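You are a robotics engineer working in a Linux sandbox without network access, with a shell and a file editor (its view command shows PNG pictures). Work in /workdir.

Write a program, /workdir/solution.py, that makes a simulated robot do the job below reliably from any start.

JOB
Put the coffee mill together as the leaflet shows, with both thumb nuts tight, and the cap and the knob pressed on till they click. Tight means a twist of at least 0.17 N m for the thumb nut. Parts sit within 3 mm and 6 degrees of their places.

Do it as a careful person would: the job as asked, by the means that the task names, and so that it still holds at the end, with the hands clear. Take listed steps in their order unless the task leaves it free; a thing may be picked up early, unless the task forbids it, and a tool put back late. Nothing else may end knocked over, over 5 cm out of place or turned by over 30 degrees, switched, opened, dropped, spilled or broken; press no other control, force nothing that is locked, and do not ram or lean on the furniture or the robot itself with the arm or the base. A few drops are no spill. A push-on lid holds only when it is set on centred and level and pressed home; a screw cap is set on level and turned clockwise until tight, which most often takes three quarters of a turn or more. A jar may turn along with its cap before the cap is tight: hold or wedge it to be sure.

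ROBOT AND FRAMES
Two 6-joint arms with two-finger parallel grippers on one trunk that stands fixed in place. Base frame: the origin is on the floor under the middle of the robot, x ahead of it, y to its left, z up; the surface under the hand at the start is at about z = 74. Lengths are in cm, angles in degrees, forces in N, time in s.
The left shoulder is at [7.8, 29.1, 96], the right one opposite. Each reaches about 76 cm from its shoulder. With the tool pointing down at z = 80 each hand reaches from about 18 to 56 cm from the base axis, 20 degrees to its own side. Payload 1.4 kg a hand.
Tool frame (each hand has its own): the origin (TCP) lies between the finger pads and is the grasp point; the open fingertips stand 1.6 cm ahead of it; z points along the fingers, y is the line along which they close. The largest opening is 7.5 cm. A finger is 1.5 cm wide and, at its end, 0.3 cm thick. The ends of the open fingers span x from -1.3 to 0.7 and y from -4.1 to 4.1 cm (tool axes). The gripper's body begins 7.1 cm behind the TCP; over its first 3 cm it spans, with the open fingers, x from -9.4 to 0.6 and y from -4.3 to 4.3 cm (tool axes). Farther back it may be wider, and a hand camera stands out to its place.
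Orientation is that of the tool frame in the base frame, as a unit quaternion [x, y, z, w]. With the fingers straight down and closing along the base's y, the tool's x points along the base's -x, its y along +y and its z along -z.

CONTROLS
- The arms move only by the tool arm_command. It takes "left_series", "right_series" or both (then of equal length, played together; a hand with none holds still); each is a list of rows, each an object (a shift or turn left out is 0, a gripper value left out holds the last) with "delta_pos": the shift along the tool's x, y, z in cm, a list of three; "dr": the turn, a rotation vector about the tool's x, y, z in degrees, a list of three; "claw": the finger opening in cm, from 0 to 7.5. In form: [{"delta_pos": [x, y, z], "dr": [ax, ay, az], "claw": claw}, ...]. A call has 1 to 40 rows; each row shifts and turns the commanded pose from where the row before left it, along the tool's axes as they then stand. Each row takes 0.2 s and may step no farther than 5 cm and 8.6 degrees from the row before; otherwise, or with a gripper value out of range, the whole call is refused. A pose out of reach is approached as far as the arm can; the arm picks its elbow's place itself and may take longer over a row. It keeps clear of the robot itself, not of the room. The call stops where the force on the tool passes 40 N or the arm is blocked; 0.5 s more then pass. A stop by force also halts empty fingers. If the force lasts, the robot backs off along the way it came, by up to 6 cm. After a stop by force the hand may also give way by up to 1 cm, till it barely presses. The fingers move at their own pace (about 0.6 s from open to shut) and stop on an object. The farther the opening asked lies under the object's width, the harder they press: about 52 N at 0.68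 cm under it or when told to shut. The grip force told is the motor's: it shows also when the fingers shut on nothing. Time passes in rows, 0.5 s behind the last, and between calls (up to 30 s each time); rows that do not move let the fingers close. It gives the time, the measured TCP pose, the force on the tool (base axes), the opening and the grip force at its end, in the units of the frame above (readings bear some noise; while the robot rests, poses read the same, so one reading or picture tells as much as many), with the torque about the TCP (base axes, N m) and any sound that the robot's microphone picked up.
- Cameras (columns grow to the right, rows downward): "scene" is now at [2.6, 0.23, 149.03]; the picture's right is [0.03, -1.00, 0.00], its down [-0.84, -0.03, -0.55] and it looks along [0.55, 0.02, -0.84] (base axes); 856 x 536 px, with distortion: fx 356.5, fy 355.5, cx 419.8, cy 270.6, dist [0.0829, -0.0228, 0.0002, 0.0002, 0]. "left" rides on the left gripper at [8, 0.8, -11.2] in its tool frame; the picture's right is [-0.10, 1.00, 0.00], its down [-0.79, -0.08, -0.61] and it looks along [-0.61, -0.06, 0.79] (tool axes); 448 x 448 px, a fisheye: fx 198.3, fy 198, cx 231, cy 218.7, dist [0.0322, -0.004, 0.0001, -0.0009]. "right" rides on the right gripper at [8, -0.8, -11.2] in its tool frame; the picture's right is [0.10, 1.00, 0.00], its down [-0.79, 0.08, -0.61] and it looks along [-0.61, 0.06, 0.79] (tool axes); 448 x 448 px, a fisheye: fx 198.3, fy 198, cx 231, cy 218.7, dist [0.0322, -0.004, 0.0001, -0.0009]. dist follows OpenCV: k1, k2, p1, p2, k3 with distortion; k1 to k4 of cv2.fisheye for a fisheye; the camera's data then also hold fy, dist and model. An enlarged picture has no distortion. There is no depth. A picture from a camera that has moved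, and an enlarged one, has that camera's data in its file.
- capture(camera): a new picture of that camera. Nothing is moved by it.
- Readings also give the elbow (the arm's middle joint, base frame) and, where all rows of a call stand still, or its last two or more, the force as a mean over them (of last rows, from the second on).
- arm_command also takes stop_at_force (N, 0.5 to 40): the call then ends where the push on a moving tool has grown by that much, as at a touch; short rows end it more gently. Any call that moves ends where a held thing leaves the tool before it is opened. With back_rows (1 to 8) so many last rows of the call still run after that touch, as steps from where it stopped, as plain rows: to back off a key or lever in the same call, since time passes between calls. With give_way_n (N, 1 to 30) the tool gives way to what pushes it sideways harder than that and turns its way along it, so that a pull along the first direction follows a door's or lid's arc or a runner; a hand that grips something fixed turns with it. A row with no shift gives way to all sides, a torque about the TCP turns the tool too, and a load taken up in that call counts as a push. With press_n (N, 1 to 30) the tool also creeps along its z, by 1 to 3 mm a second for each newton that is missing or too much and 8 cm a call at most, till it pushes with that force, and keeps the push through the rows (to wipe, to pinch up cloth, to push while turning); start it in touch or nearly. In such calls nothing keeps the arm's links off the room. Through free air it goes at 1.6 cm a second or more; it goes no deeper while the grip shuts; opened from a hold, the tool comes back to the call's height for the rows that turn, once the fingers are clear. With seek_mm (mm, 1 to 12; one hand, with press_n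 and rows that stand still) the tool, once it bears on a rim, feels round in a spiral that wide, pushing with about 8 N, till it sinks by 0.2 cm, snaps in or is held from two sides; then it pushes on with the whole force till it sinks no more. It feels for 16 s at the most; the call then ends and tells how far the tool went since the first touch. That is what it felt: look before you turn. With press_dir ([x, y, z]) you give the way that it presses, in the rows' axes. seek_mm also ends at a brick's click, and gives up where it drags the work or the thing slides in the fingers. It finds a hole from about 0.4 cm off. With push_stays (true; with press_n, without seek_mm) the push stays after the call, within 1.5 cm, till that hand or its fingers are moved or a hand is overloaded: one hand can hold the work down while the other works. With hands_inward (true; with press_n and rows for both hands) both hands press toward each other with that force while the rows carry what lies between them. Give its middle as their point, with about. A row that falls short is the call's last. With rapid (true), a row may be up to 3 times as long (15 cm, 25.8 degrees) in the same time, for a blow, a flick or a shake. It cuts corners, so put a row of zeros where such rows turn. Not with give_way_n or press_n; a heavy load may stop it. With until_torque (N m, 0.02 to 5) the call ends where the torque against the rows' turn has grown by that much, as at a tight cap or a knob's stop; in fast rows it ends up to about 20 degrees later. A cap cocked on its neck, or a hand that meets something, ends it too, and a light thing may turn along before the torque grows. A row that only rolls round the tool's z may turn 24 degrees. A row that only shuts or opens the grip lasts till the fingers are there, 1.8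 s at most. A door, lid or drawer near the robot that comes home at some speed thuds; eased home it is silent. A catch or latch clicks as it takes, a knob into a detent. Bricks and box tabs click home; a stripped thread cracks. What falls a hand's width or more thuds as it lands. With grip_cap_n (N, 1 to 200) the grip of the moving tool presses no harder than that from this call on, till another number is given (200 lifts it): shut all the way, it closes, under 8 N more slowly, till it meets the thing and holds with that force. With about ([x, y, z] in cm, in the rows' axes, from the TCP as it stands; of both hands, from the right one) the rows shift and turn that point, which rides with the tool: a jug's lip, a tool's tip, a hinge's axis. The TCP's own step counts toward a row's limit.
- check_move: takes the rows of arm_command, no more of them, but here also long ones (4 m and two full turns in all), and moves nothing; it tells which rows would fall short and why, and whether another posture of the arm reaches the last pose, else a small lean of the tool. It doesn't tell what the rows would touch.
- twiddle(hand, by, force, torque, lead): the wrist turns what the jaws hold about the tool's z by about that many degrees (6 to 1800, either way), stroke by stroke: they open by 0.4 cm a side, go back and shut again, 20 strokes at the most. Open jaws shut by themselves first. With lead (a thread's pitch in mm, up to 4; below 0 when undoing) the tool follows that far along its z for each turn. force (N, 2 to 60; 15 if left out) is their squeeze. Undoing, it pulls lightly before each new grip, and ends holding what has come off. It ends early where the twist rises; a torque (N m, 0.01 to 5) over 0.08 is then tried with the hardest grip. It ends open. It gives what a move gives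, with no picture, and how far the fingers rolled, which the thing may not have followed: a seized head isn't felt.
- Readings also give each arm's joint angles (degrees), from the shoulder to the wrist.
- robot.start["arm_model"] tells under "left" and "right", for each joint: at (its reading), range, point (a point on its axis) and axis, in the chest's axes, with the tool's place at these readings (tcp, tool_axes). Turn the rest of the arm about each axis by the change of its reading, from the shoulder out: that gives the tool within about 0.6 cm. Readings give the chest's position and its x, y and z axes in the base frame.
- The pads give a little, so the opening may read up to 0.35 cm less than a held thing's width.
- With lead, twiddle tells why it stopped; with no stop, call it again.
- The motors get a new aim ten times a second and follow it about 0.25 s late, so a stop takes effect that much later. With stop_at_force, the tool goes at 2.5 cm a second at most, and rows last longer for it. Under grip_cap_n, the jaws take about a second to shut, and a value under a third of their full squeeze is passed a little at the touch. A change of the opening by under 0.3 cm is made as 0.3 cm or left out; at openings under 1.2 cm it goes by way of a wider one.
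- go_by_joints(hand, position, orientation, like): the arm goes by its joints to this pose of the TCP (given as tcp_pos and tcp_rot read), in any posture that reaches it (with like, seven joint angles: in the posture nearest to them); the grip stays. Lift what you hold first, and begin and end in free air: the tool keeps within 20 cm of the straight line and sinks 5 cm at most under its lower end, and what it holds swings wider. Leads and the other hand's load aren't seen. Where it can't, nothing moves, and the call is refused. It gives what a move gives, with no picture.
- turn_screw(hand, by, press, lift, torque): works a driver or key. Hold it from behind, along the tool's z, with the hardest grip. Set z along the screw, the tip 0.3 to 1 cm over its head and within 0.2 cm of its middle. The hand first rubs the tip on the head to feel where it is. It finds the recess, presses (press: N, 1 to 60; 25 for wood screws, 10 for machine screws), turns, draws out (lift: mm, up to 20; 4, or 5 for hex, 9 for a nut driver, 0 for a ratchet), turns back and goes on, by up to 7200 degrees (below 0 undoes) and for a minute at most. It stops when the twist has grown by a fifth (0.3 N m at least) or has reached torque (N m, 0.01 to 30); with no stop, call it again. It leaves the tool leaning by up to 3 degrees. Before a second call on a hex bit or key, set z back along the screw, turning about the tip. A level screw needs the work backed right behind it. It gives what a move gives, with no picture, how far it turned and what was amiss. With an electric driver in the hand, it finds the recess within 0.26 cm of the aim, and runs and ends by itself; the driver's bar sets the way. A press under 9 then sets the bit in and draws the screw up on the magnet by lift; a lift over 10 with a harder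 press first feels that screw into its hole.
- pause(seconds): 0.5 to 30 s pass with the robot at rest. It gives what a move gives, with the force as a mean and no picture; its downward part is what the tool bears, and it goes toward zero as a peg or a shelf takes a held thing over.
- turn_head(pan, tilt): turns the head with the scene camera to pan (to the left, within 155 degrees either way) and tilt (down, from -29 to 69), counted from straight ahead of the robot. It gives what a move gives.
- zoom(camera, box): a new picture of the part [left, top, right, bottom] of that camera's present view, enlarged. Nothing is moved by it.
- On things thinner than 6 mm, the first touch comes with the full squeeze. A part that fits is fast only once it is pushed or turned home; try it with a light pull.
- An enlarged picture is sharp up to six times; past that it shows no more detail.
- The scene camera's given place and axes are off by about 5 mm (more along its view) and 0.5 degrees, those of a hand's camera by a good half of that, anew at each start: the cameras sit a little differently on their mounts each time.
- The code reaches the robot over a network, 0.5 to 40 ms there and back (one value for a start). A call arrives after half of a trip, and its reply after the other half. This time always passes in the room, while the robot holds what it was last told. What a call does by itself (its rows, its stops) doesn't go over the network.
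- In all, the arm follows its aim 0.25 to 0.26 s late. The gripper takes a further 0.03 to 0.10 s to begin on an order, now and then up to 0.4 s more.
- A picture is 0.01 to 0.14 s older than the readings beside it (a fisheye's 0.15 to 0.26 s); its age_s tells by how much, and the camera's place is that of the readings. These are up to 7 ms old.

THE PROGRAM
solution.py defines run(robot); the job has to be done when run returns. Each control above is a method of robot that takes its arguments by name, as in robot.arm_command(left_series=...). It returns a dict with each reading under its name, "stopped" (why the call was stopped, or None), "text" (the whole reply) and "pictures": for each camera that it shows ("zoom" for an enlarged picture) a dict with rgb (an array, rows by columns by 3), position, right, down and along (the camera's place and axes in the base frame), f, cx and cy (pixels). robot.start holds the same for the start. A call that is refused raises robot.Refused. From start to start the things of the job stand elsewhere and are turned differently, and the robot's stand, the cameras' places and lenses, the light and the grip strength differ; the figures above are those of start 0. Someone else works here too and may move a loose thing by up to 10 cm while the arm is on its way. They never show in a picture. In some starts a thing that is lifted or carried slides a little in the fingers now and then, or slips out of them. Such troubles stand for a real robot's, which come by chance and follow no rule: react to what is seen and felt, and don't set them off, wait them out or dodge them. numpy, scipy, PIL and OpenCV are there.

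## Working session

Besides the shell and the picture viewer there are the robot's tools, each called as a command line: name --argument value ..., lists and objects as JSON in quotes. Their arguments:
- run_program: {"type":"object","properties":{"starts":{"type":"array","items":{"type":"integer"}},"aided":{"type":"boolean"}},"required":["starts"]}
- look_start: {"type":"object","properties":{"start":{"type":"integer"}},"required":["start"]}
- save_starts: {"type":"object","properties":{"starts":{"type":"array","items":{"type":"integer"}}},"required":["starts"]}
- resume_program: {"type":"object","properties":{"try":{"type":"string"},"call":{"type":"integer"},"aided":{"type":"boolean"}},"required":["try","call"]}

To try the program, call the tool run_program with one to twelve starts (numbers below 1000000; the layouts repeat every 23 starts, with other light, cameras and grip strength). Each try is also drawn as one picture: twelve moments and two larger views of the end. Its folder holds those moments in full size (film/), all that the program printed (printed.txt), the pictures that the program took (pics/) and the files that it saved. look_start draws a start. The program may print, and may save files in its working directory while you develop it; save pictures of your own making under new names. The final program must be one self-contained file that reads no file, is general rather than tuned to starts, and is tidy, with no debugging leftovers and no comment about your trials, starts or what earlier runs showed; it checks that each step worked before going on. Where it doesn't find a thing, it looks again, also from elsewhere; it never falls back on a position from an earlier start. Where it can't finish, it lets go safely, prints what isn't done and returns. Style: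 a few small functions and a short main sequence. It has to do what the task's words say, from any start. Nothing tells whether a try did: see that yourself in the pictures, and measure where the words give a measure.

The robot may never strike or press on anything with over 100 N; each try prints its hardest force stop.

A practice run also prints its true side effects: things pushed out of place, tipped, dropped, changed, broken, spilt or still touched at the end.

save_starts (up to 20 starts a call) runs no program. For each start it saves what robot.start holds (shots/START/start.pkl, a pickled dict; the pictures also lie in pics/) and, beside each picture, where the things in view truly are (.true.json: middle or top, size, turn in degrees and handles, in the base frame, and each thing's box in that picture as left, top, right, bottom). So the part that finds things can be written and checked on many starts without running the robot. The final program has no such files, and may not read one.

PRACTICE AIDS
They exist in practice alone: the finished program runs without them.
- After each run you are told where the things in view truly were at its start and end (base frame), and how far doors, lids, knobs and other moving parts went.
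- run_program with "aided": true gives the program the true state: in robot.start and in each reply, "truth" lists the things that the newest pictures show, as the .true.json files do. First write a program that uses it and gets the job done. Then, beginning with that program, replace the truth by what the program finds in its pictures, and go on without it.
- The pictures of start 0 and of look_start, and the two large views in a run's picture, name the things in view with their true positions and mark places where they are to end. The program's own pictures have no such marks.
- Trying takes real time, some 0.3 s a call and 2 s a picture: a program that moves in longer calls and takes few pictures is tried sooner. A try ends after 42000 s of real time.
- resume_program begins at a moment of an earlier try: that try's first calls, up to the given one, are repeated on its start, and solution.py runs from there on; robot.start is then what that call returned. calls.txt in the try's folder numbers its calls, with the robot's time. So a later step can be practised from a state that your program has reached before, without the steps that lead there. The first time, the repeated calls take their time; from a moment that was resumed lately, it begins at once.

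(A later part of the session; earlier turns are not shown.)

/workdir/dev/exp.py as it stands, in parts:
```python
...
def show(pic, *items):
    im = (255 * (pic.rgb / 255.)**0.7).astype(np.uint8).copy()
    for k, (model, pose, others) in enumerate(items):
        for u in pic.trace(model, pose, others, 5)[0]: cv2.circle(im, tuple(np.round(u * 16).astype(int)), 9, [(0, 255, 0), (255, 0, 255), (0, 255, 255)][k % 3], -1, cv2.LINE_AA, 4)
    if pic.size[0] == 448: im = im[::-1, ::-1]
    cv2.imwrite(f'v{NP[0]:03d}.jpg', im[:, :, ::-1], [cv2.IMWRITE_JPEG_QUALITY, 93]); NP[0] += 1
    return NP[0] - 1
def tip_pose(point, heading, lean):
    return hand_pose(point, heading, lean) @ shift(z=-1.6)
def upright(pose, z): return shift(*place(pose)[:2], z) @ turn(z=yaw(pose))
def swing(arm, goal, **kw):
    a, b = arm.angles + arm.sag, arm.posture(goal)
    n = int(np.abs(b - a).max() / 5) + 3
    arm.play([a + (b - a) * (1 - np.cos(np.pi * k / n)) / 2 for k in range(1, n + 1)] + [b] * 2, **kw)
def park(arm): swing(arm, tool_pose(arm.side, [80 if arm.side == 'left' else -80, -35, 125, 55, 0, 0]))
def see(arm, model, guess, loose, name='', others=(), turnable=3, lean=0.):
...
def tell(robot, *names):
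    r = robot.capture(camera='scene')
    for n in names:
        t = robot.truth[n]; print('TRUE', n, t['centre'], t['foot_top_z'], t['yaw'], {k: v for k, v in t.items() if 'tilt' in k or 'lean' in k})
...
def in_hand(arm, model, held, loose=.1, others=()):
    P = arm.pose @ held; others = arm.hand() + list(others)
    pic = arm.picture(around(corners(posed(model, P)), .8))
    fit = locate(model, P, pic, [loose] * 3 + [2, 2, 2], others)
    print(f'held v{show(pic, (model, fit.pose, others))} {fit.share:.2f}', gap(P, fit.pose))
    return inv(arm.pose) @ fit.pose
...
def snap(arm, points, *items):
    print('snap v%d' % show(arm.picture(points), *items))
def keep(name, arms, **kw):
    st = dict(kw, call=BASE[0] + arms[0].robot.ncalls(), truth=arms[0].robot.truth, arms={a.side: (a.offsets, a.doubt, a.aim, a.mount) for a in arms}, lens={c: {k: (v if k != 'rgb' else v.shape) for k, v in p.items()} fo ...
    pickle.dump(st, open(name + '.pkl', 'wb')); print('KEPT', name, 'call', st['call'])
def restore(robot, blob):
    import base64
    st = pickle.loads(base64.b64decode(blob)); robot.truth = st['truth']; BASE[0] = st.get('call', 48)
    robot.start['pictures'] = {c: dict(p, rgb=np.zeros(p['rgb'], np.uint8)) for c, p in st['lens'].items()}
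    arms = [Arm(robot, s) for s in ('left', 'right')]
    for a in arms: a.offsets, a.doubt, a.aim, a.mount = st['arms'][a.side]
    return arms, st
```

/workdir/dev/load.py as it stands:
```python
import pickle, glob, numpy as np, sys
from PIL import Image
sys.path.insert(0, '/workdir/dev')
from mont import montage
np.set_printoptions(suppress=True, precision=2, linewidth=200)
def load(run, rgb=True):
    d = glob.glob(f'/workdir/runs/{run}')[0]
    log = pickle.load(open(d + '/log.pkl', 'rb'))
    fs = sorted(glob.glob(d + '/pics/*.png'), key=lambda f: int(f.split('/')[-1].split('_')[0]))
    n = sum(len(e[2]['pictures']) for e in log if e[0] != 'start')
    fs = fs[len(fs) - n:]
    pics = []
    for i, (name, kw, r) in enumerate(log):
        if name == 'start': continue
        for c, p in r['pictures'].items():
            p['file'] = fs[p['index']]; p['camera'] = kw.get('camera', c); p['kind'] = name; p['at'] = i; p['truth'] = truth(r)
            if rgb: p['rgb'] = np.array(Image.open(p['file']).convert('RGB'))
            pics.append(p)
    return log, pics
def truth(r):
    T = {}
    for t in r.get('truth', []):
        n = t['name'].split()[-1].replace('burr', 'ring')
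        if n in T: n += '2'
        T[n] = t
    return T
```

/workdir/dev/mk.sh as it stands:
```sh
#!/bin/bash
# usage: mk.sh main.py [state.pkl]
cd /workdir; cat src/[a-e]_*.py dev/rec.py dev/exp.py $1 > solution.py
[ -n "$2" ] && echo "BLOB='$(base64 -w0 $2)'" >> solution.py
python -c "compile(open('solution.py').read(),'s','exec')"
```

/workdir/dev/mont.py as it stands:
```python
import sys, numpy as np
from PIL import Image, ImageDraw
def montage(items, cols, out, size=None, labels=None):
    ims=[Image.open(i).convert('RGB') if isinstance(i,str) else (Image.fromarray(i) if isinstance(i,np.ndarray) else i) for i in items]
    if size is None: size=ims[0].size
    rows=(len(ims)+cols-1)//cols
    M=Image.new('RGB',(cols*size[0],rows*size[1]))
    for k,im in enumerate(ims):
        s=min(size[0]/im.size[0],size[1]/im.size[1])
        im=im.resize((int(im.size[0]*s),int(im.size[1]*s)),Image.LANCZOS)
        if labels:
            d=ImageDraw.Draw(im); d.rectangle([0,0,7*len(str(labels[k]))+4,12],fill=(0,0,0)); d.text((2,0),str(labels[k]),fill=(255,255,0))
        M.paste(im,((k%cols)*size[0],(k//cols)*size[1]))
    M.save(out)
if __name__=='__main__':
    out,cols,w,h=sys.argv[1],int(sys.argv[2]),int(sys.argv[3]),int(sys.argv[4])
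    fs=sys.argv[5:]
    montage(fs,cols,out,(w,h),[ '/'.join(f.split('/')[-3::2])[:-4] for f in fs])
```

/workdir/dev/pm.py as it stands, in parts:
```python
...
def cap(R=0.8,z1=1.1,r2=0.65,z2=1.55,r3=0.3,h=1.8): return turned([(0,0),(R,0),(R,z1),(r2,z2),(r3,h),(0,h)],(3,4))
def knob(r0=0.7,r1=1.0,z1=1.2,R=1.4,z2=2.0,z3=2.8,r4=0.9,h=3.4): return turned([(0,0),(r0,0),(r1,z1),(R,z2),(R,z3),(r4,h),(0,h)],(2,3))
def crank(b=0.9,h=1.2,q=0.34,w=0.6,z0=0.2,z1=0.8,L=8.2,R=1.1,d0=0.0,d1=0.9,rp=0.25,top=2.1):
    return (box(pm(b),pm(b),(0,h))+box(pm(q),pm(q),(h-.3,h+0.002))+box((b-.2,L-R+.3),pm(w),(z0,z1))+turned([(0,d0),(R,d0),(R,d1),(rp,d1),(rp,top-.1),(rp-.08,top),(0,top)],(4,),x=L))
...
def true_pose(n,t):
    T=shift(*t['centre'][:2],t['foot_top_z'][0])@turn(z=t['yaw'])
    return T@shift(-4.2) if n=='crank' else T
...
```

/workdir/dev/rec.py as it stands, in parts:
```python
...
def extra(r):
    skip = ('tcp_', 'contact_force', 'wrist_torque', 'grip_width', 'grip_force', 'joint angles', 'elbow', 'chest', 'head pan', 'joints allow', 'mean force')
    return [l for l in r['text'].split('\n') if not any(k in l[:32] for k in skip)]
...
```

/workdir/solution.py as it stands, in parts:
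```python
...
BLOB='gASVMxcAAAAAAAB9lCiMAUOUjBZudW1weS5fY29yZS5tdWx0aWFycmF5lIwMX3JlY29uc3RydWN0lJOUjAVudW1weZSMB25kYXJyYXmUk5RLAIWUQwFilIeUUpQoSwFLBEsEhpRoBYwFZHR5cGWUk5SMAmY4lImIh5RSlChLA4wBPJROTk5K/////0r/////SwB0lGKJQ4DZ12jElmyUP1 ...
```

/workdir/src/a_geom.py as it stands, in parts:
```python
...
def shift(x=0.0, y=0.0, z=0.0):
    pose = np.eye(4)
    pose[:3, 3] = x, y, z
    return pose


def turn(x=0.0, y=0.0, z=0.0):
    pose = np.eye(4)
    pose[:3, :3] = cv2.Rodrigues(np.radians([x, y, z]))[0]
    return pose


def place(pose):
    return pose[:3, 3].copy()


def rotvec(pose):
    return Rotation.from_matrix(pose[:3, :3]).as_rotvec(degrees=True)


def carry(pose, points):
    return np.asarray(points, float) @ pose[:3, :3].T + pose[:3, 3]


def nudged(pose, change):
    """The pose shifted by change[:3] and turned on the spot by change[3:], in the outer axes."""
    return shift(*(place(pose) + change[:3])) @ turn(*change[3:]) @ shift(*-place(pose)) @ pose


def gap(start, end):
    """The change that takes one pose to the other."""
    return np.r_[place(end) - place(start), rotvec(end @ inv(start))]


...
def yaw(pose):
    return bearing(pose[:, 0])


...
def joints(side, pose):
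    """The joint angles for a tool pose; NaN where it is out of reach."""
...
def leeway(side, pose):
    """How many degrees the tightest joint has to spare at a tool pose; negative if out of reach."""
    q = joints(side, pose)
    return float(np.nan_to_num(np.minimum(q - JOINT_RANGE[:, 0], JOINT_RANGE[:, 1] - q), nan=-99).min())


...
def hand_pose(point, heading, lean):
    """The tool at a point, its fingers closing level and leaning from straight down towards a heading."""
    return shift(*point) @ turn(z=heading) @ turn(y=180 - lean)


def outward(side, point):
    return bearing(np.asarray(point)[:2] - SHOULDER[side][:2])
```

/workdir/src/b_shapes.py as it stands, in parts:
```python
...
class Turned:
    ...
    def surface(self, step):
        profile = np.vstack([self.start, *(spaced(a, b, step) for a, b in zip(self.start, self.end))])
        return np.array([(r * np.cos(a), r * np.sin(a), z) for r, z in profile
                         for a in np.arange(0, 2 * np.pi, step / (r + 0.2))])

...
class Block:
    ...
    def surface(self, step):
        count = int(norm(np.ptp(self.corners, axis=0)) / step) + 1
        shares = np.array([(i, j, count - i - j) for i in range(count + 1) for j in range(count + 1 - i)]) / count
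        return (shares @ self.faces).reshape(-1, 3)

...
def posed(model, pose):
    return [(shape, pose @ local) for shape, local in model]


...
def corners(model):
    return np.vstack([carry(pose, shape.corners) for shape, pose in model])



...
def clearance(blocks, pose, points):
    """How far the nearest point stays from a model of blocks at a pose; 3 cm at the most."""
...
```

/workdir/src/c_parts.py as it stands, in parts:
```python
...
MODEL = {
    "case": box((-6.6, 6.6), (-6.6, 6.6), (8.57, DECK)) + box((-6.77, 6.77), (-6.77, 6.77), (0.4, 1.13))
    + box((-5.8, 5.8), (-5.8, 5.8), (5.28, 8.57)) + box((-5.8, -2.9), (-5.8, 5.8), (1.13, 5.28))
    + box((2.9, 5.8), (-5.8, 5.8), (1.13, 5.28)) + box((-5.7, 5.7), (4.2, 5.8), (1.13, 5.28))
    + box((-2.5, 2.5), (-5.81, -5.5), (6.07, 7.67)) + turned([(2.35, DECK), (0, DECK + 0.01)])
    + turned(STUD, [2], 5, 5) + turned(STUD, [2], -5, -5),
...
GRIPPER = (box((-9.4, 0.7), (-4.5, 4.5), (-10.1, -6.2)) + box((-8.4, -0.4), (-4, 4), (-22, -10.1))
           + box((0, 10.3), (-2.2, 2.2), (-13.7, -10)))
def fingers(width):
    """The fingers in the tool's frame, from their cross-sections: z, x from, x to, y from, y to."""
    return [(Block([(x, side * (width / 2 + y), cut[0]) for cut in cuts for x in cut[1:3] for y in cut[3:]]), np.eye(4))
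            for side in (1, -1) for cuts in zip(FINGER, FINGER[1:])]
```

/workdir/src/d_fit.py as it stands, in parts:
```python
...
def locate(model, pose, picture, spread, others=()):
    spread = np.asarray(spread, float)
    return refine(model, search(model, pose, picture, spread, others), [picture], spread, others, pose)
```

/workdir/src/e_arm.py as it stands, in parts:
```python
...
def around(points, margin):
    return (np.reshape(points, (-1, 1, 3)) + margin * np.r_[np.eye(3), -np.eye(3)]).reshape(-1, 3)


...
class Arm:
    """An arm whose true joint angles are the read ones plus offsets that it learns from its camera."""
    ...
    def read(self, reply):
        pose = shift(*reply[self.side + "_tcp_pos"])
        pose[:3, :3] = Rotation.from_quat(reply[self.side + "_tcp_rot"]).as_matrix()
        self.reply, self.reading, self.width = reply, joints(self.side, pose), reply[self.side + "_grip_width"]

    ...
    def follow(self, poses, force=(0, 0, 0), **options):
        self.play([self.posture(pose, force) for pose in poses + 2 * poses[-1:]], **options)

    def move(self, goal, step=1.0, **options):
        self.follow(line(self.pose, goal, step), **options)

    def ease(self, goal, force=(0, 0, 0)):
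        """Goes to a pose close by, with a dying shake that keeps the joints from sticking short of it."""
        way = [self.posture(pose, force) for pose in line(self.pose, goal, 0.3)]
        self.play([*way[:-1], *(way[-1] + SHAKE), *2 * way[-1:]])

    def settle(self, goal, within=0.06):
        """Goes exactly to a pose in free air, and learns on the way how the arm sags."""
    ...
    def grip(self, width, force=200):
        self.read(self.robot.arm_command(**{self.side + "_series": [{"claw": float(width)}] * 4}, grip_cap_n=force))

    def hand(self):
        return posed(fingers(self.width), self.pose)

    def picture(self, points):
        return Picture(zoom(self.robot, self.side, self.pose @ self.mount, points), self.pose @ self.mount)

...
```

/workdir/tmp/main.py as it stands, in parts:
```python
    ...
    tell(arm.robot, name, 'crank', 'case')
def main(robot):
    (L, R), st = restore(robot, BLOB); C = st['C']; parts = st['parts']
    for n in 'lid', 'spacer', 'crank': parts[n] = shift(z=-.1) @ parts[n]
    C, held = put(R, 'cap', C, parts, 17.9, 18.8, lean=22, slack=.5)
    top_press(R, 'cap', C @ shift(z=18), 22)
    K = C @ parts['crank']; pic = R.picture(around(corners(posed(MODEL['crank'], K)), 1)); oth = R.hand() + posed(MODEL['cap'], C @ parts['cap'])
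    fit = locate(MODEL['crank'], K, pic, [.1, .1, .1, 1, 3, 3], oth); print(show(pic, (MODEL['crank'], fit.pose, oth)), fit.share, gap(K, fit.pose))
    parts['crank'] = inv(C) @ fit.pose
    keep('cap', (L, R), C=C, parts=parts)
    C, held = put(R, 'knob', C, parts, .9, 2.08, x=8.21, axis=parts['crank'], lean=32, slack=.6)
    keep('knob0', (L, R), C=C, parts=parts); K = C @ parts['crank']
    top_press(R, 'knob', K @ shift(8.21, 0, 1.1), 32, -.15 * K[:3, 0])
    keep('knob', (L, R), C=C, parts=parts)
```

resume_program --try "018_start0" --call 346 --aided true

```text
start 0: the program ran to its end; ended at 1031 s after 87 calls; force stops 0; side effects: none; picture: runs/020_start0/film.png
truly, at the start (base frame, cm): coffee mill case middle [55.6, 2.8, 79.7], turned -83.0 degrees; burr shaft middle [58.6, -10.3, 81.7], turned -109.0 degrees; ring burr middle [43.5, -20.0, 75.4], turned -13.0 degrees; bean hopper middle [51.5, 20.0, 76.3], turned 2.0 degrees; hopper lid middle [42.6, 33.9, 74.8], turned -73.0 degrees; steel spacer middle [38.2, -31.6, 74.5], turned -56.0 degrees; mill crank middle [47.5, -32.6, 75.0], turned -61.0 degrees; grounds drawer middle [37.8, 13.1, 76.2], turned 178.0 degrees; thumb nut middle [62.9, 32.6, 74.7], turned 46.0 degrees; thumb nut middle [38.9, 24.4, 74.7], turned -173.0 degrees; shaft cap middle [51.3, -23.8, 74.9], turned -151.0 degrees; crank knob middle [50.6, -17.6, 75.7], turned -29.0 degrees; shaft holder middle [58.6, -10.3, 75.0], turned -109.0 degrees
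truly, at the end (base frame, cm): coffee mill case middle [43.1, -1.9, 79.7], turned -89.0 degrees; bean hopper middle [43.1, -1.9, 86.0], turned -89.0 degrees; hopper lid middle [43.2, -1.9, 88.7], turned -119.0 degrees; steel spacer middle [43.2, -1.9, 90.1], turned -16.0 degrees; mill crank middle [47.5, -2.1, 91.2], turned -3.0 degrees; grounds drawer middle [37.8, 13.1, 76.2], turned 178.0 degrees; thumb nut middle [62.9, 32.6, 74.7], turned 46.0 degrees; thumb nut middle [38.0, 3.0, 84.8], turned -72.0 degrees; shaft cap middle [43.3, -2.0, 92.9], turned -123.0 degrees; crank knob middle [51.7, -2.3, 92.4], turned -11.0 degrees; shaft holder middle [58.2, -10.5, 75.0], turned -109.0 degrees; leaflet middle [83.6, 1.1, 87.3], turned -71.0 degrees
  0.01 -0.04]
width 1.43 52.2
held v2 0.75 [ 0.06 -0.01 -0.1  -0.18  0.62  0.  ]
mill v3 0.74 f 465 [ 0.01  0.03 -0.08  0.02  0.27  0.1 ] [0.15 0.06 0.01 0.04 0.07 0.2 ]
held v4 0.79 [-0.04 -0.03  0.06  0.29 -0.55  0.  ]
mill v5 0.74 f 445 [ 0.06 -0.    0.04  0.21  0.03 -0.09] [ 0.06 -0.06  0.01  0.11  0.03 -0.06]
snap v6
  low [-0.04 -0.03  0.56] []
  low [-0.05 -0.05  0.26] []
  low [ 0.01 -0.12  0.24] []
cap left 0.23891802516476446
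TRUE cap [43.3, -1.9, 92.9] [92.0, 93.8] -121.0 {'tilt': 1}
held v7 0.90 [ 0.02 -0.16  0.23 -0.08  0.33 -0.  ]
width 0.28
snap v8
  press 3 [-0.1   0.01 -0.17 -0.08  0.23 -0.02] [-1.7, -0.4, 2.2] []
  press 6 [-0.07 -0.03 -0.27 -0.01  0.38  0.01] [-0.1, 1.1, 5.4] []
  press 9 [-0.11 -0.02 -0.35 -0.1   0.59  0.13] [-0.1, -0.4, 8.9] []
  press 12 [-0.17  0.02 -0.44 -0.29  0.78  0.09] [0.0, -0.1, 11.9] []
  press 15 [-0.19 -0.05 -0.61 -0.21  0.93  0.12] [-0.1, -0.5, 15.8] ['heard: snap']
snap v9
TRUE cap [43.3, -1.9, 92.8] [91.9, 93.7] -120.0 {'tilt': 1}
TRUE crank [47.4, -2.1, 91.4] [89.9, 92.8] -3.0 {'tilt': 5}
TRUE case [43.1, -1.9, 79.7] [74.0, 85.5] -89.0 {'tilt': 0}
10 0.7115973503889981 [ 0.04  0.04 -0.04  0.63  4.28 -0.73]
KEPT cap call 391
see knob v11 0.92 free [-0.97 -0.71 -0.04 -0.62 -0.14 -0.02] fit [-0.96 -0.68 -0.03 -0.26 -0.06 -0.04] offs [ 0.12 -0.26  0.71  2.19  2.07 -0.45]
see knob v12 0.91 free [-0.02  0.12  0.   -0.55 -0.18 -0.03] fit [-0.02  0.12  0.   -0.27 -0.1  -0.04] offs [ 0.11 -0.26  0.71  2.19  2.06 -0.44]
at [ 0.03 -0.02  0.09  0.08 -0.17  0.14]
width 2.77 52.2
held v13 0.82 [ 0.01 -0.03  0.01 -0.41 -0.21  0.  ]
mill v14 0.74 f 280 [ 0.06 -0.11  0.06 -0.09 -0.14  0.29] [ 0.01 -0.07  0.01 -0.07 -0.04  0.25]
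held v15 0.83 [ 0.    0.   -0.01 -0.07  0.04  0.01]
mill v16 0.73 f 278 [-0.03  0.03 -0.03 -0.12 -0.11 -0.23] [-0.06  0.06 -0.02 -0.07 -0.06 -0.28]
snap v17
  low [ 0.   -0.06  0.77] []
  low [-0.02 -0.06  0.13] []
  low [ 0.01 -0.01  0.03] []
knob left 0.02914224269521526
TRUE knob [51.6, -2.3, 92.6] [90.8, 94.4] -10.0 {'tilt': 6}
KEPT knob0 call 419
held v18 0.90 [-0.05 -0.13 -0.12 -0.3   1.37  0.04]
width 0.31
snap v19
  press 3 [-0.02  0.09 -0.22  0.11  0.14 -0.07] [-0.9, -0.9, 1.3] []
  press 6 [-0.09  0.07 -1.02 -0.01  0.97 -0.03] [-1.4, -1.2, 3.0] ['heard: pop']
snap v20
TRUE knob [51.7, -2.3, 92.4] [90.4, 94.3] -11.0 {'tilt': 8}
TRUE crank [47.5, -2.1, 91.2] [89.5, 93.0] -3.0 {'tilt': 8}
TRUE case [43.1, -1.9, 79.7] [74.0, 85.5] -89.0 {'tilt': 0}
KEPT knob call 433
real 211 cpu 6 pics 25
```

```bash
cd /workdir
python dev/mont.py tmp/m.png 4 448 448 runs/020_start0/v0{08,09,10,16,17,18,19,20}.jpg
```

```text
(no output)
```

View /workdir/tmp/m.png

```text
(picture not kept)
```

```bash
cd /workdir
python - <<'E'
s=open('/workdir/tmp/main.py').read()
s=s[:s.index('def main(')]+'''def main(robot):
    (L, R), st = restore(robot, BLOB); C = st['C']; parts = st['parts']; K = C @ parts['crank']; K = upright(K, K[2, 3])
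    model = MODEL['crank'] + posed(MODEL['knob'], shift(8.21, 0, 1.05)); cap = lambda: R.hand() + posed(MODEL['cap'], K @ shift(z=1.25))
    G = lambda back, h=80: hand_pose(carry(K, [8.21, 0, 2.0]), h, 90) @ turn(z=-90) @ shift(.4, 0, -.3 - back)
    print([(h, round(leeway('right', G(0, h))), round(leeway('right', G(5, h)))) for h in range(50, 120, 10)], G(0)[:3, :3], joints('right', G(0)))
    R.move(shift(z=2) @ R.pose, claw=7.2); R.move(shift(-2, -10, 0) @ R.pose); swing(R, shift(z=3) @ G(8)); R.move(G(5))
    for back in 5, 2.5:
        R.settle(G(back), .15); P = K @ turn(y=5)
        pic = R.picture(around(corners(posed(model, P)), 1.5)); fit = locate(model, P, pic, [.6, .6, .6, 2, 2, 2], cap()); print(show(pic, (model, fit.pose, cap())), fit.share, gap(P, fit.pose))
        K = nudged(K, np.r_[carry(fit.pose, [8.21, 0, 0]) - carry(P, [8.21, 0, 0]), 0, 0, 0])
    R.move(G(0), .5); R.settle(G(0), .1); snap(R, around(place(R.pose), 4))
    for F in 6, 10, 14, 18, 22, 26, 32, 40, 200:
        R.grip(0, F); print(F, R.width, R.reply['right_grip_force'], gap(G(0), R.pose), extra(R.reply)[1:])
        if 'heard' in R.reply['text']: break
    snap(R, around(place(R.pose), 4)); tell(robot, 'knob', 'crank', 'cap')
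    R.grip(7); print(extra(R.reply)[1:]); R.move(G(6), .7); tell(robot, 'knob', 'crank', 'cap'); snap(R, around(place(K @ shift(4)), 6))
    R.move(shift(z=5) @ G(10)); park(R); keep('knob', (L, R), C=C, parts=parts)
'''
open('/workdir/tmp/main.py','w').write(s)
E
dev/mk.sh tmp/main.py runs/020_start0/knob0.pkl; cd dev; python - <<'E'
from pm import *
for h in range(50,120,10):
  G=lambda b: hand_pose([51.5,-2.3,92.6], h, 90) @ turn(z=-90) @ shift(.4, 0, -.3 - b)
  print(h,joints('right',G(0)),joints('right',G(8)),G(0)[:3,0])
E
```

```text
50 [ 28.74  40.69 131.29 -81.98 -21.26 -90.  ] [ 22.93  35.44 149.31 -94.74 -27.07 -90.  ] [ 0.77 -0.64 -0.  ]
60 [ 24.13  41.43 129.22 -80.65 -35.87 -90.  ] [ 15.34  36.55 144.56 -91.11 -44.66 -90.  ] [ 0.87 -0.5  -0.  ]
70 [ 20.1   42.9  125.27 -78.16 -49.9  -90.  ] [  9.64  38.73 137.12 -85.85 -60.36 -90.  ] [ 0.94 -0.34 -0.  ]
80 [ 16.88  45.08 119.62 -74.7  -63.12 -90.  ] [  5.89  42.05 127.53 -79.58 -74.11 -90.  ] [ 0.98 -0.17 -0.  ]
90 [ 14.55  47.98 112.48 -70.46 -75.45 -90.  ] [  3.82  46.47 116.17 -72.64 -86.18 -90.  ] [ 1. -0. -0.]
100 [ 13.07  51.55 104.02 -65.57 -86.93 -90.  ] [  3.06  89.43  22.72 157.85 -83.06  90.  ] [ 0.98  0.17 -0.  ]
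110 [ 12.37    nan    nan    nan -82.37  90.  ] [  3.31    nan    nan    nan -73.31  90.  ] [ 0.94  0.34 -0.  ]
```

```bash
cd /workdir && sed -i 's/turn(z=-90) @ shift(.4/turn(z=90) @ shift(.4/; s/h=80:/h=77:/' tmp/main.py && dev/mk.sh tmp/main.py runs/020_start0/knob0.pkl
```

```text
(no output)
```

resume_program --try "020_start0" --call 419 --aided true

```text
start 0: the program ran to its end; ended at 1060 s after 22 calls; force stops 0; side effects: none; picture: runs/021_start0/film.png
truly, at the start (base frame, cm): coffee mill case middle [55.6, 2.8, 79.7], turned -83.0 degrees; burr shaft middle [58.6, -10.3, 81.7], turned -109.0 degrees; ring burr middle [43.5, -20.0, 75.4], turned -13.0 degrees; bean hopper middle [51.5, 20.0, 76.3], turned 2.0 degrees; hopper lid middle [42.6, 33.9, 74.8], turned -73.0 degrees; steel spacer middle [38.2, -31.6, 74.5], turned -56.0 degrees; mill crank middle [47.5, -32.6, 75.0], turned -61.0 degrees; grounds drawer middle [37.8, 13.1, 76.2], turned 178.0 degrees; thumb nut middle [62.9, 32.6, 74.7], turned 46.0 degrees; thumb nut middle [38.9, 24.4, 74.7], turned -173.0 degrees; shaft cap middle [51.3, -23.8, 74.9], turned -151.0 degrees; crank knob middle [50.6, -17.6, 75.7], turned -29.0 degrees; shaft holder middle [58.6, -10.3, 75.0], turned -109.0 degrees
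truly, at the end (base frame, cm): coffee mill case middle [43.1, -1.9, 79.7], turned -89.0 degrees; burr shaft middle [43.2, -1.9, 86.1], turned -92.0 degrees; bean hopper middle [43.1, -1.9, 86.0], turned -89.0 degrees; hopper lid middle [43.2, -1.9, 88.7], turned -119.0 degrees; steel spacer middle [43.2, -1.9, 90.1], turned -16.0 degrees; mill crank middle [47.5, -2.1, 91.3], turned -3.0 degrees; grounds drawer middle [37.8, 13.1, 76.2], turned 178.0 degrees; thumb nut middle [62.9, 32.6, 74.7], turned 46.0 degrees; thumb nut middle [38.0, 3.0, 84.8], turned -72.0 degrees; shaft cap middle [43.3, -1.9, 92.8], turned -121.0 degrees; crank knob middle [51.6, -2.3, 92.5], turned -10.0 degrees
[(50, 11, 4), (60, 15, 9), (70, 19, 15), (80, 20, 14), (90, 10, 4), (100, 0, -99), (110, -99, -99)] [[-0.97 -0.    0.22]
 [ 0.22 -0.    0.97]
 [-0.    1.    0.  ]] [ 12.44  51.78 103.47 -65.26 -64.56  90.  ]
0 0.7222077319931042 [-0.24  0.16 -0.01  0.32  0.02 -0.89]
1 0.7083867722255927 [ 0.02  0.07  0.03  0.62  0.02 -0.79]
snap v2
6 4.31 6.7 [ 0.02  0.01 -0.1  -0.31  0.14  0.01] ['heard: snap']
snap v3
TRUE knob [51.4, -2.3, 92.9] [91.2, 94.7] -10.0 {'tilt': 2}
TRUE crank [47.4, -2.1, 91.5] [90.3, 92.8] -3.0 {'tilt': 2}
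TRUE cap [43.2, -1.9, 92.8] [91.9, 93.7] -121.0 {'tilt': 0}
[]
TRUE knob [51.6, -2.3, 92.5] [90.7, 94.3] -10.0 {'tilt': 5}
TRUE crank [47.5, -2.1, 91.3] [89.8, 92.9] -3.0 {'tilt': 5}
TRUE cap [43.3, -1.9, 92.8] [91.9, 93.7] -121.0 {'tilt': 1}
snap v4
KEPT knob call 441
real 36 cpu 2 pics 7
```

```bash
cd /workdir
python dev/mont.py tmp/m.png 4 448 448 runs/021_start0/v00[1234].jpg
python - <<'E'
s=open('/workdir/tmp/main.py').read()
s=s[:s.index('def main(')]+'''def main(robot):
    (L, R), st = restore(robot, BLOB); C = st['C']; parts = st['parts']; parts.pop('knob'); model = MODEL['drawer']
    P = true_pose('drawer', robot.truth['drawer']); G = lambda P: tip_pose(carry(P, [0, -2.2, 1.6]), yaw(P) + 90, 30)
    print(joints('left', G(P)))
    swing(L, shift(z=14) @ G(P), claw=7.5); L.move(shift(z=6) @ G(P)); P = see(L, model, P, .8, 'drawer')
    L.settle(shift(z=3.5) @ G(P), .2); P[2, 3] = 74; P = see(L, model, P, .15, 'drawer')
    L.ease(G(P)); held = inv(L.pose) @ P; L.grip(0); print(L.width); L.move(shift(z=2) @ L.pose, .5); held = in_hand(L, model, held, .15)
    A = lambda out, z=1.35: C @ shift(0, -2.13 - out, z) @ inv(held)
    print(joints('left', A(12)), joints('left', A(5)))
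    L.move(shift(-8, -3, 0) @ L.pose); L.move(A(12.5))
    for out in 11.5, 10.5:
        L.settle(A(out), .15); oth = L.hand() + posed(model, L.pose @ held)
        pic = L.picture(around(carry(C, [[x, -5.8, z] for x in (-6, 6) for z in (0, 9)]), 1))
        fit = locate(MODEL['case'], C, pic, [.7, .7, .4, .7, .7, 1.5], oth); print(show(pic, (MODEL['case'], fit.pose, oth)), fit.share, gap(C, fit.pose)); C = fit.pose
    held = in_hand(L, model, held); L.settle(A(10.2))
    for out in 9.4, 8.6, 7.5, 6.5, 5.5, 5:
        L.ease(A(out)); print(out, gap(A(out), L.pose), extra(L.reply)[1:])
    L.ease(A(4.8, 1.1)); snap(L, around(place(L.pose), 6)); L.sag[:] = 0; L.follow([L.pose] * 3, claw=7.3); L.move(shift(z=1) @ L.pose @ shift(z=-5), .7); tell(robot, 'drawer')
    keep('drawer0', (L, R), C=C, parts=parts)
    Q = lambda out, z=0: tip_pose(carry(C, [0, -2.13 - 6.06 - out, 3.2 + z]), yaw(C) + 90, 35) @ shift(.55)
    print(joints('left', Q(6)), joints('left', Q(0)))
    L.move(Q(6, 3), claw=.4); L.settle(Q(5.6), .15); snap(L, around(place(L.pose), 6))
    for out in 4, 2, 1, .5, 0, -.5, -1:
        L.ease(Q(out)); print(out, gap(Q(out), L.pose), L.reply['left_contact_force'], extra(L.reply)[1:])
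    snap(L, around(place(L.pose), 6)); L.move(Q(3, 3)); tell(robot, 'drawer', 'case')
'''
open('/workdir/tmp/main.py','w').write(s)
E
dev/mk.sh tmp/main.py runs/021_start0/knob.pkl; cd dev; python - <<'E'
from pm import *
tip=lambda p,h,l: hand_pose(p,h,l)@shift(z=-1.6)
C=shift(43.1,-1.9,74)@turn(z=-89); pts=surface(posed(MODEL['case'],C))
for l in (20,25,30,35,40,45):
  print(l,[(o,round(leeway('left',tip(carry(C,[0,-2.13-o-2.2,2.9]),1,l))),round(clearance(fingers(7.3)+GRIPPER,tip(carry(C,[0,-2.13-o-2.2,2.9]),1,l),pts),1)) for o in (12,5,4.5,4,3)], [(o,round(leeway('left',tip(carry(C,[0,-8.2-o,3.2]),1,l)@shift(.55))),round(clearance(fingers(.4)+GRIPPER,tip(carry(C,[0,-8.2-o,3.2]),1,l)@shift(.55),pts),1)) for o in (6,0)])
E
```

```text
20 [(12, 59, np.float64(3.0)), (5, 58, np.float64(-0.2)), (4.5, 58, np.float64(-0.6)), (4, 57, np.float64(-0.7)), (3, 57, np.float64(-0.9))] [(6, 59, np.float64(3.0)), (0, 57, np.float64(-0.7))]
25 [(12, 57, np.float64(3.0)), (5, 63, np.float64(0.4)), (4.5, 63, np.float64(-0.1)), (4, 63, np.float64(-0.6)), (3, 62, np.float64(-0.8))] [(6, 60, np.float64(3.0)), (0, 63, np.float64(-0.2))]
30 [(12, 56, np.float64(3.0)), (5, 63, np.float64(1.0)), (4.5, 64, np.float64(0.5)), (4, 64, np.float64(0.0)), (3, 64, np.float64(-0.7))] [(6, 58, np.float64(3.0)), (0, 64, np.float64(0.4))]
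35 [(12, 55, np.float64(3.0)), (5, 59, np.float64(1.6)), (4.5, 59, np.float64(1.1)), (4, 59, np.float64(0.6)), (3, 60, np.float64(-0.4))] [(6, 57, np.float64(3.0)), (0, 59, np.float64(0.9))]
40 [(12, 51, np.float64(3.0)), (5, 54, np.float64(2.2)), (4.5, 54, np.float64(1.7)), (4, 55, np.float64(1.2)), (3, 55, np.float64(0.2))] [(6, 52, np.float64(3.0)), (0, 55, np.float64(1.5))]
45 [(12, 46, np.float64(3.0)), (5, 49, np.float64(2.7)), (4.5, 50, np.float64(2.2)), (4, 50, np.float64(1.7)), (3, 51, np.float64(0.7))] [(6, 47, np.float64(3.0)), (0, 50, np.float64(2.0))]
```

View /workdir/tmp/m.png

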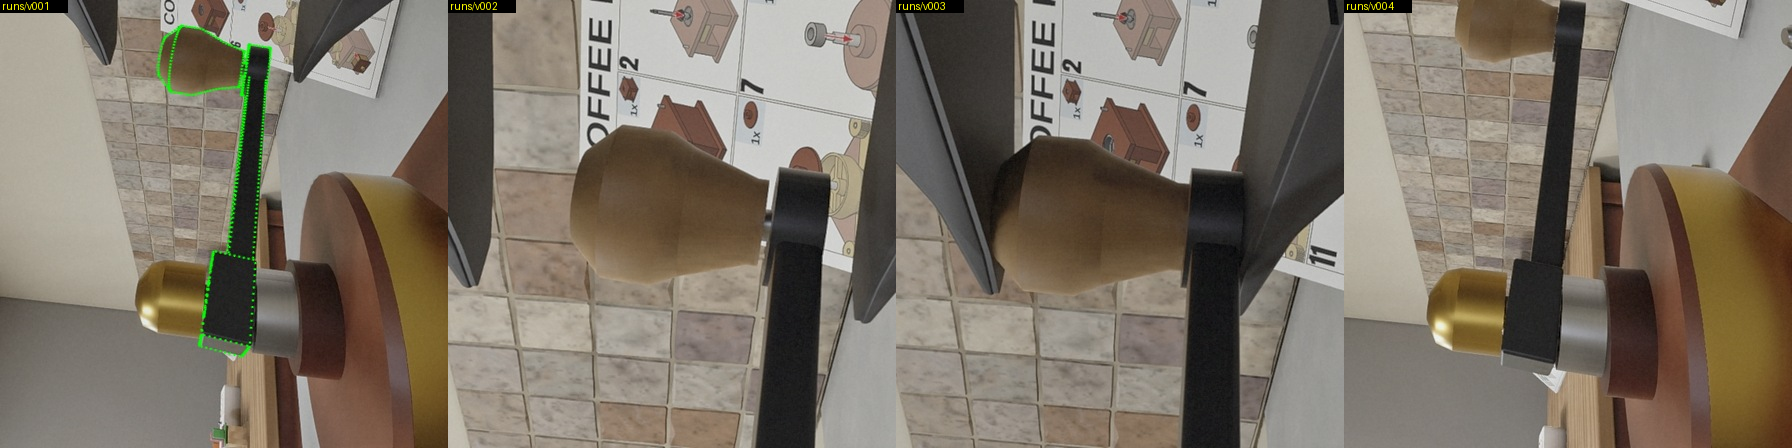

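```bash
cd /workdir && python - <<'E'
s=open('/workdir/tmp/main.py').read()
s=s.replace("[0, -2.2, 1.6]), yaw(P) + 90, 30)","[0, -4, 1.3]), yaw(P) + 90, 33)").replace("9.4, 8.6, 7.5, 6.5, 5.5, 5:","9.4, 8.6, 7, 5, 3:").replace("A(4.8, 1.1)","A(2.6, 1.1)")
s=s.replace("yaw(C) + 90, 35)","yaw(C) + 90, 42)").replace("L.move(Q(6, 3), claw=.4); L.settle(Q(5.6), .15)","L.move(Q(4, 3)); L.grip(.4); L.settle(Q(3.4), .15)").replace("for out in 4, 2, 1,","for out in 2, 1,")
open('/workdir/tmp/main.py','w').write(s)
E
dev/mk.sh tmp/main.py runs/021_start0/knob.pkl
```

```text
(no output)
```

resume_program --try "021_start0" --call 441 --aided true

```text
start 0: the program ran to its end; ended at 1089 s after 12 calls; force stops 0; side effects: mill drawer is still touched; picture: runs/022_start0/film.png
truly, at the start (base frame, cm): coffee mill case middle [55.6, 2.8, 79.7], turned -83.0 degrees; burr shaft middle [58.6, -10.3, 81.7], turned -109.0 degrees; ring burr middle [43.5, -20.0, 75.4], turned -13.0 degrees; bean hopper middle [51.5, 20.0, 76.3], turned 2.0 degrees; hopper lid middle [42.6, 33.9, 74.8], turned -73.0 degrees; steel spacer middle [38.2, -31.6, 74.5], turned -56.0 degrees; mill crank middle [47.5, -32.6, 75.0], turned -61.0 degrees; grounds drawer middle [37.8, 13.1, 76.2], turned 178.0 degrees; thumb nut middle [62.9, 32.6, 74.7], turned 46.0 degrees; thumb nut middle [38.9, 24.4, 74.7], turned -173.0 degrees; shaft cap middle [51.3, -23.8, 74.9], turned -151.0 degrees; crank knob middle [50.6, -17.6, 75.7], turned -29.0 degrees; shaft holder middle [58.6, -10.3, 75.0], turned -109.0 degrees
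truly, at the end (base frame, cm): coffee mill case middle [43.1, -1.9, 79.7], turned -89.0 degrees; bean hopper middle [43.1, -1.9, 86.0], turned -89.0 degrees; hopper lid middle [43.2, -1.9, 88.7], turned -119.0 degrees; steel spacer middle [43.2, -1.9, 90.1], turned -16.0 degrees; mill crank middle [47.5, -2.1, 91.3], turned -3.0 degrees; grounds drawer middle [29.4, 3.5, 77.3], turned -139.0 degrees; thumb nut middle [62.9, 32.6, 74.7], turned 46.0 degrees; thumb nut middle [38.0, 3.0, 84.8], turned -72.0 degrees; shaft cap middle [43.3, -1.9, 92.8], turned -121.0 degrees; crank knob middle [51.6, -2.3, 92.5], turned -10.0 degrees; shaft holder middle [58.2, -10.5, 75.0], turned -109.0 degrees
[-1:]], **options)
    ~~~~~~~~~^^^^^^^^^^^^^^^^^^^^^^^^^^^^^^^^^^^^^^^^^^^^^^^^^^^^^^^^^^^^^^^^^^^^^^^^^^^
  File "solution.py", line 492, in play
    return self.relax()
           ~~~~~~~~~~^^
  File "solution.py", line 497, in relax
    self.read(self.robot.go_by_joints(hand=self.side, position=place(self.aim).tolist(),
              ~~~~~~~~~~~~~~~~~~~~~~~^^^^^^^^^^^^^^^^^^^^^^^^^^^^^^^^^^^^^^^^^^^^^^^^^^^
                                      orientation=Rotation.from_matrix(self.aim[:3, :3]).as_quat().tolist()))
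                                      ^^^^^^^^^^^^^^^^^^^^^^^^^^^^^^^^^^^^^^^^^^^^^^^^^^^^^^^^^^^^^^^^^^^^^^
  File "solution.py", line 576, in call
    r = getattr(s.robot, name)(**kw); s.keep(name, kw, r); return r
    return self._answer()
           ~~~~~~~~~~~~^^
Refused: it found no way there; nothing moved
Traceback (most recent call last):
  File "solution.py", line 591, in run
    main(REC)
    ~~~~^^^^^
  File "solution.py", line 740, in main
    L.move(shift(-8, -3, 0) @ L.pose); L.move(A(12.5))
                                       ~~~~~~^^^^^^^^^
  File "solution.py", line 510, in move
    self.follow(line(self.pose, goal, step), **options)
    ~~~~~~~~~~~^^^^^^^^^^^^^^^^^^^^^^^^^^^^^^^^^^^^^^^^
  File "solution.py", line 507, in follow
    self.play([self.posture(pose, force) for pose in poses + 2 * poses[-1:]], **options)
    ~~~~~~~~~^^^^^^^^^^^^^^^^^^^^^^^^^^^^^^^^^^^^^^^^^^^^^^^^^^^^^^^^^^^^^^^^^^^^^^^^^^^
  File "solution.py", line 492, in play
    return self.relax()
           ~~~~~~~~~~^^
  File "solution.py", line 497, in relax
    self.read(self.robot.go_by_joints(hand=self.side, position=place(self.aim).tolist(),
              ~~~~~~~~~~~~~~~~~~~~~~~^^^^^^^^^^^^^^^^^^^^^^^^^^^^^^^^^^^^^^^^^^^^^^^^^^^
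  File "solution.py", line 576, in call
    r = getattr(s.robot, name)(**kw); s.keep(name, kw, r); return r
Refused: it found no way there; nothing moved

real 22 cpu 2 pics 3
```

```bash
cd /workdir; head -6 runs/022_start0/printed.txt | cut -c1-200; python - <<'E'
import pickle
log=pickle.load(open('/workdir/runs/022_start0/log.pkl','rb'))
n,kw,r=log[-1]
print(n,{k:(v if 'series' not in k else len(v)) for k,v in kw.items()}); print([l for l in r['text'].split('\n') if not l.startswith('right') and 'chest' not in l])
E
```

```text
[-11.71  29.56 121.83  22.36  32.47  78.46]
see drawer v0 0.89 free [-0.35  0.18 -0.26  0.11 -0.09 -1.12] fit [-0.11  0.1  -0.13  0.   -0.09 -1.17] offs [-0.58 -0.45  0.77 -0.69 -1.47  2.77]
see drawer v1 0.91 free [ 0.05  0.06 -0.09 -0.04 -0.28  0.19] fit [ 0.04  0.05 -0.05 -0.05 -0.19  0.2 ] offs [-0.58 -0.52  0.78 -0.66 -1.44  2.73]
6.33
held v2 0.82 [-0.18 -0.12  0.02 -0.41 -0.1   0.62]
[-69.72  29.74 117.62  20.25 -30.4  -67.21] [-59.65  33.58 111.48  17.12 -27.77 -56.07]
arm_command {'left_series': 34}
['t: 1089.2', 'left_tcp_pos: [25.97, 7.03, 77.71]', 'left_tcp_rot: [0.387, 0.88, -0.139, 0.236]', 'left_contact_force: [-0.8, -0.2, 0.7]', 'left_wrist_torque: [0.03, 0.03, 0.01]', 'left_grip_width: 6.33', 'left_grip_force: 52.2', 'left_joint angles: [46.7, 13.1, 0.0, 148.0, -12.8, 86.0, 0.4]', 'left_elbow: [11.5, 24.19, 121.7]', "left hand out of reach, approached as far as the arm can: row 15 (row 15: the arm would meet the robot's body; short by 0.4 cm and 2.0 degrees)", "left joints allow a turn about the tool's z of: [50.0, 0.0]", 'head pan, tilt: [1.8, 56.8]']
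```

```bash
cd /workdir && cp tmp/main.py tmp/main_drawer.py
cat > tmp/main.py <<'E'
def main(robot):
    rng = np.random.default_rng(0); L, R = Arm(robot, 'left'), Arm(robot, 'right'); park(L); swing(R, hand_pose([48, -25, 95], 0, 25)); out = []
    while len(out) < 700:
        p = [rng.uniform(18, 50), rng.uniform(-35, 25), rng.uniform(76, 105)]; flat = rng.random() < .2
        T = hand_pose(p, outward('right', p) + rng.uniform(-110, 110), 90 if flat else rng.uniform(0, 55)) @ turn(z=90 * flat * rng.choice([-1, 1]))
        if leeway('right', T) < 0: continue
        s = inv(R.aim) @ T; r = robot.check_move(right_series=[{'delta_pos': place(s).tolist(), 'dr': rotvec(s).tolist()}])
        out.append((T, r['text']))
    pickle.dump(out, open('probe.pkl', 'wb'))
E
dev/mk.sh tmp/main.py
```

```text
(no output)
```

run_program --starts '[0]' --aided true

```text
start 0: the program ran to its end; ended at 19 s after 702 calls; force stops 0; side effects: none; picture: runs/023_start0/film.png
truly, at the start (base frame, cm): coffee mill case middle [55.6, 2.8, 79.7], turned -83.0 degrees; burr shaft middle [58.6, -10.3, 81.7], turned -109.0 degrees; ring burr middle [43.5, -20.0, 75.4], turned -13.0 degrees; bean hopper middle [51.5, 20.0, 76.3], turned 2.0 degrees; hopper lid middle [42.6, 33.9, 74.8], turned -73.0 degrees; steel spacer middle [38.2, -31.6, 74.5], turned -56.0 degrees; mill crank middle [47.5, -32.6, 75.0], turned -61.0 degrees; grounds drawer middle [37.8, 13.1, 76.2], turned 178.0 degrees; thumb nut middle [62.9, 32.6, 74.7], turned 46.0 degrees; thumb nut middle [38.9, 24.4, 74.7], turned -173.0 degrees; shaft cap middle [51.3, -23.8, 74.9], turned -151.0 degrees; crank knob middle [50.6, -17.6, 75.7], turned -29.0 degrees; shaft holder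 middle [58.6, -10.3, 75.0], turned -109.0 degrees
truly, at the end (base frame, cm): coffee mill case middle [55.6, 2.8, 79.7], turned -83.0 degrees; burr shaft middle [58.6, -10.3, 81.7], turned -109.0 degrees; ring burr middle [43.5, -20.0, 75.4], turned -13.0 degrees; bean hopper middle [51.5, 20.0, 76.3], turned 2.0 degrees; hopper lid middle [42.6, 33.9, 74.8], turned -73.0 degrees; steel spacer middle [38.2, -31.6, 74.5], turned -56.0 degrees; mill crank middle [47.5, -32.6, 75.0], turned -61.0 degrees; grounds drawer middle [37.8, 13.1, 76.2], turned 178.0 degrees; thumb nut middle [62.9, 32.6, 74.7], turned 46.0 degrees; thumb nut middle [38.9, 24.4, 74.7], turned -173.0 degrees; shaft cap middle [51.3, -23.8, 74.9], turned -151.0 degrees; crank knob middle [50.6, -17.6, 75.7], turned -29.0 degrees; shaft holder middle [58.6, -10.3, 75.0], turned -109.0 degrees
real 47 cpu 2 pics 0
```

```bash
cd /workdir/dev && cat > t9.py <<'E'
from pm import *
import re, collections
out=pickle.load(open('../runs/023_start0/probe.pkl','rb'))
print(collections.Counter(re.sub(r'[-\d.]+','#',t)[:110] for T,t in out).most_common(8))
import matplotlib; matplotlib.use('Agg'); import matplotlib.pyplot as plt
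E
python t9.py 2>&1 | cut -c1-1200
```

```text
[('every row is in reach', 626), ("right hand would fall short: row # (row #: the arm would meet the robot's body; short by # cm and # degrees; n", 60), ('right hand would fall short: row # (row #: joint # at its end (# is at the shoulder); short by # cm and # degr', 12), ('right hand would fall short: row # (row #: the arm would meet the other arm; short by # cm and # degrees; no c', 1), ('right hand would fall short: row # (row #: joint #, # at its end (# is at the shoulder); short by # cm and # d', 1)]
Traceback (most recent call last):
  File "/workdir/dev/t9.py", line 5, in <module>
    import matplotlib; matplotlib.use('Agg'); import matplotlib.pyplot as plt
    ^^^^^^^^^^^^^^^^^
ModuleNotFoundError: No module named 'matplotlib'
```

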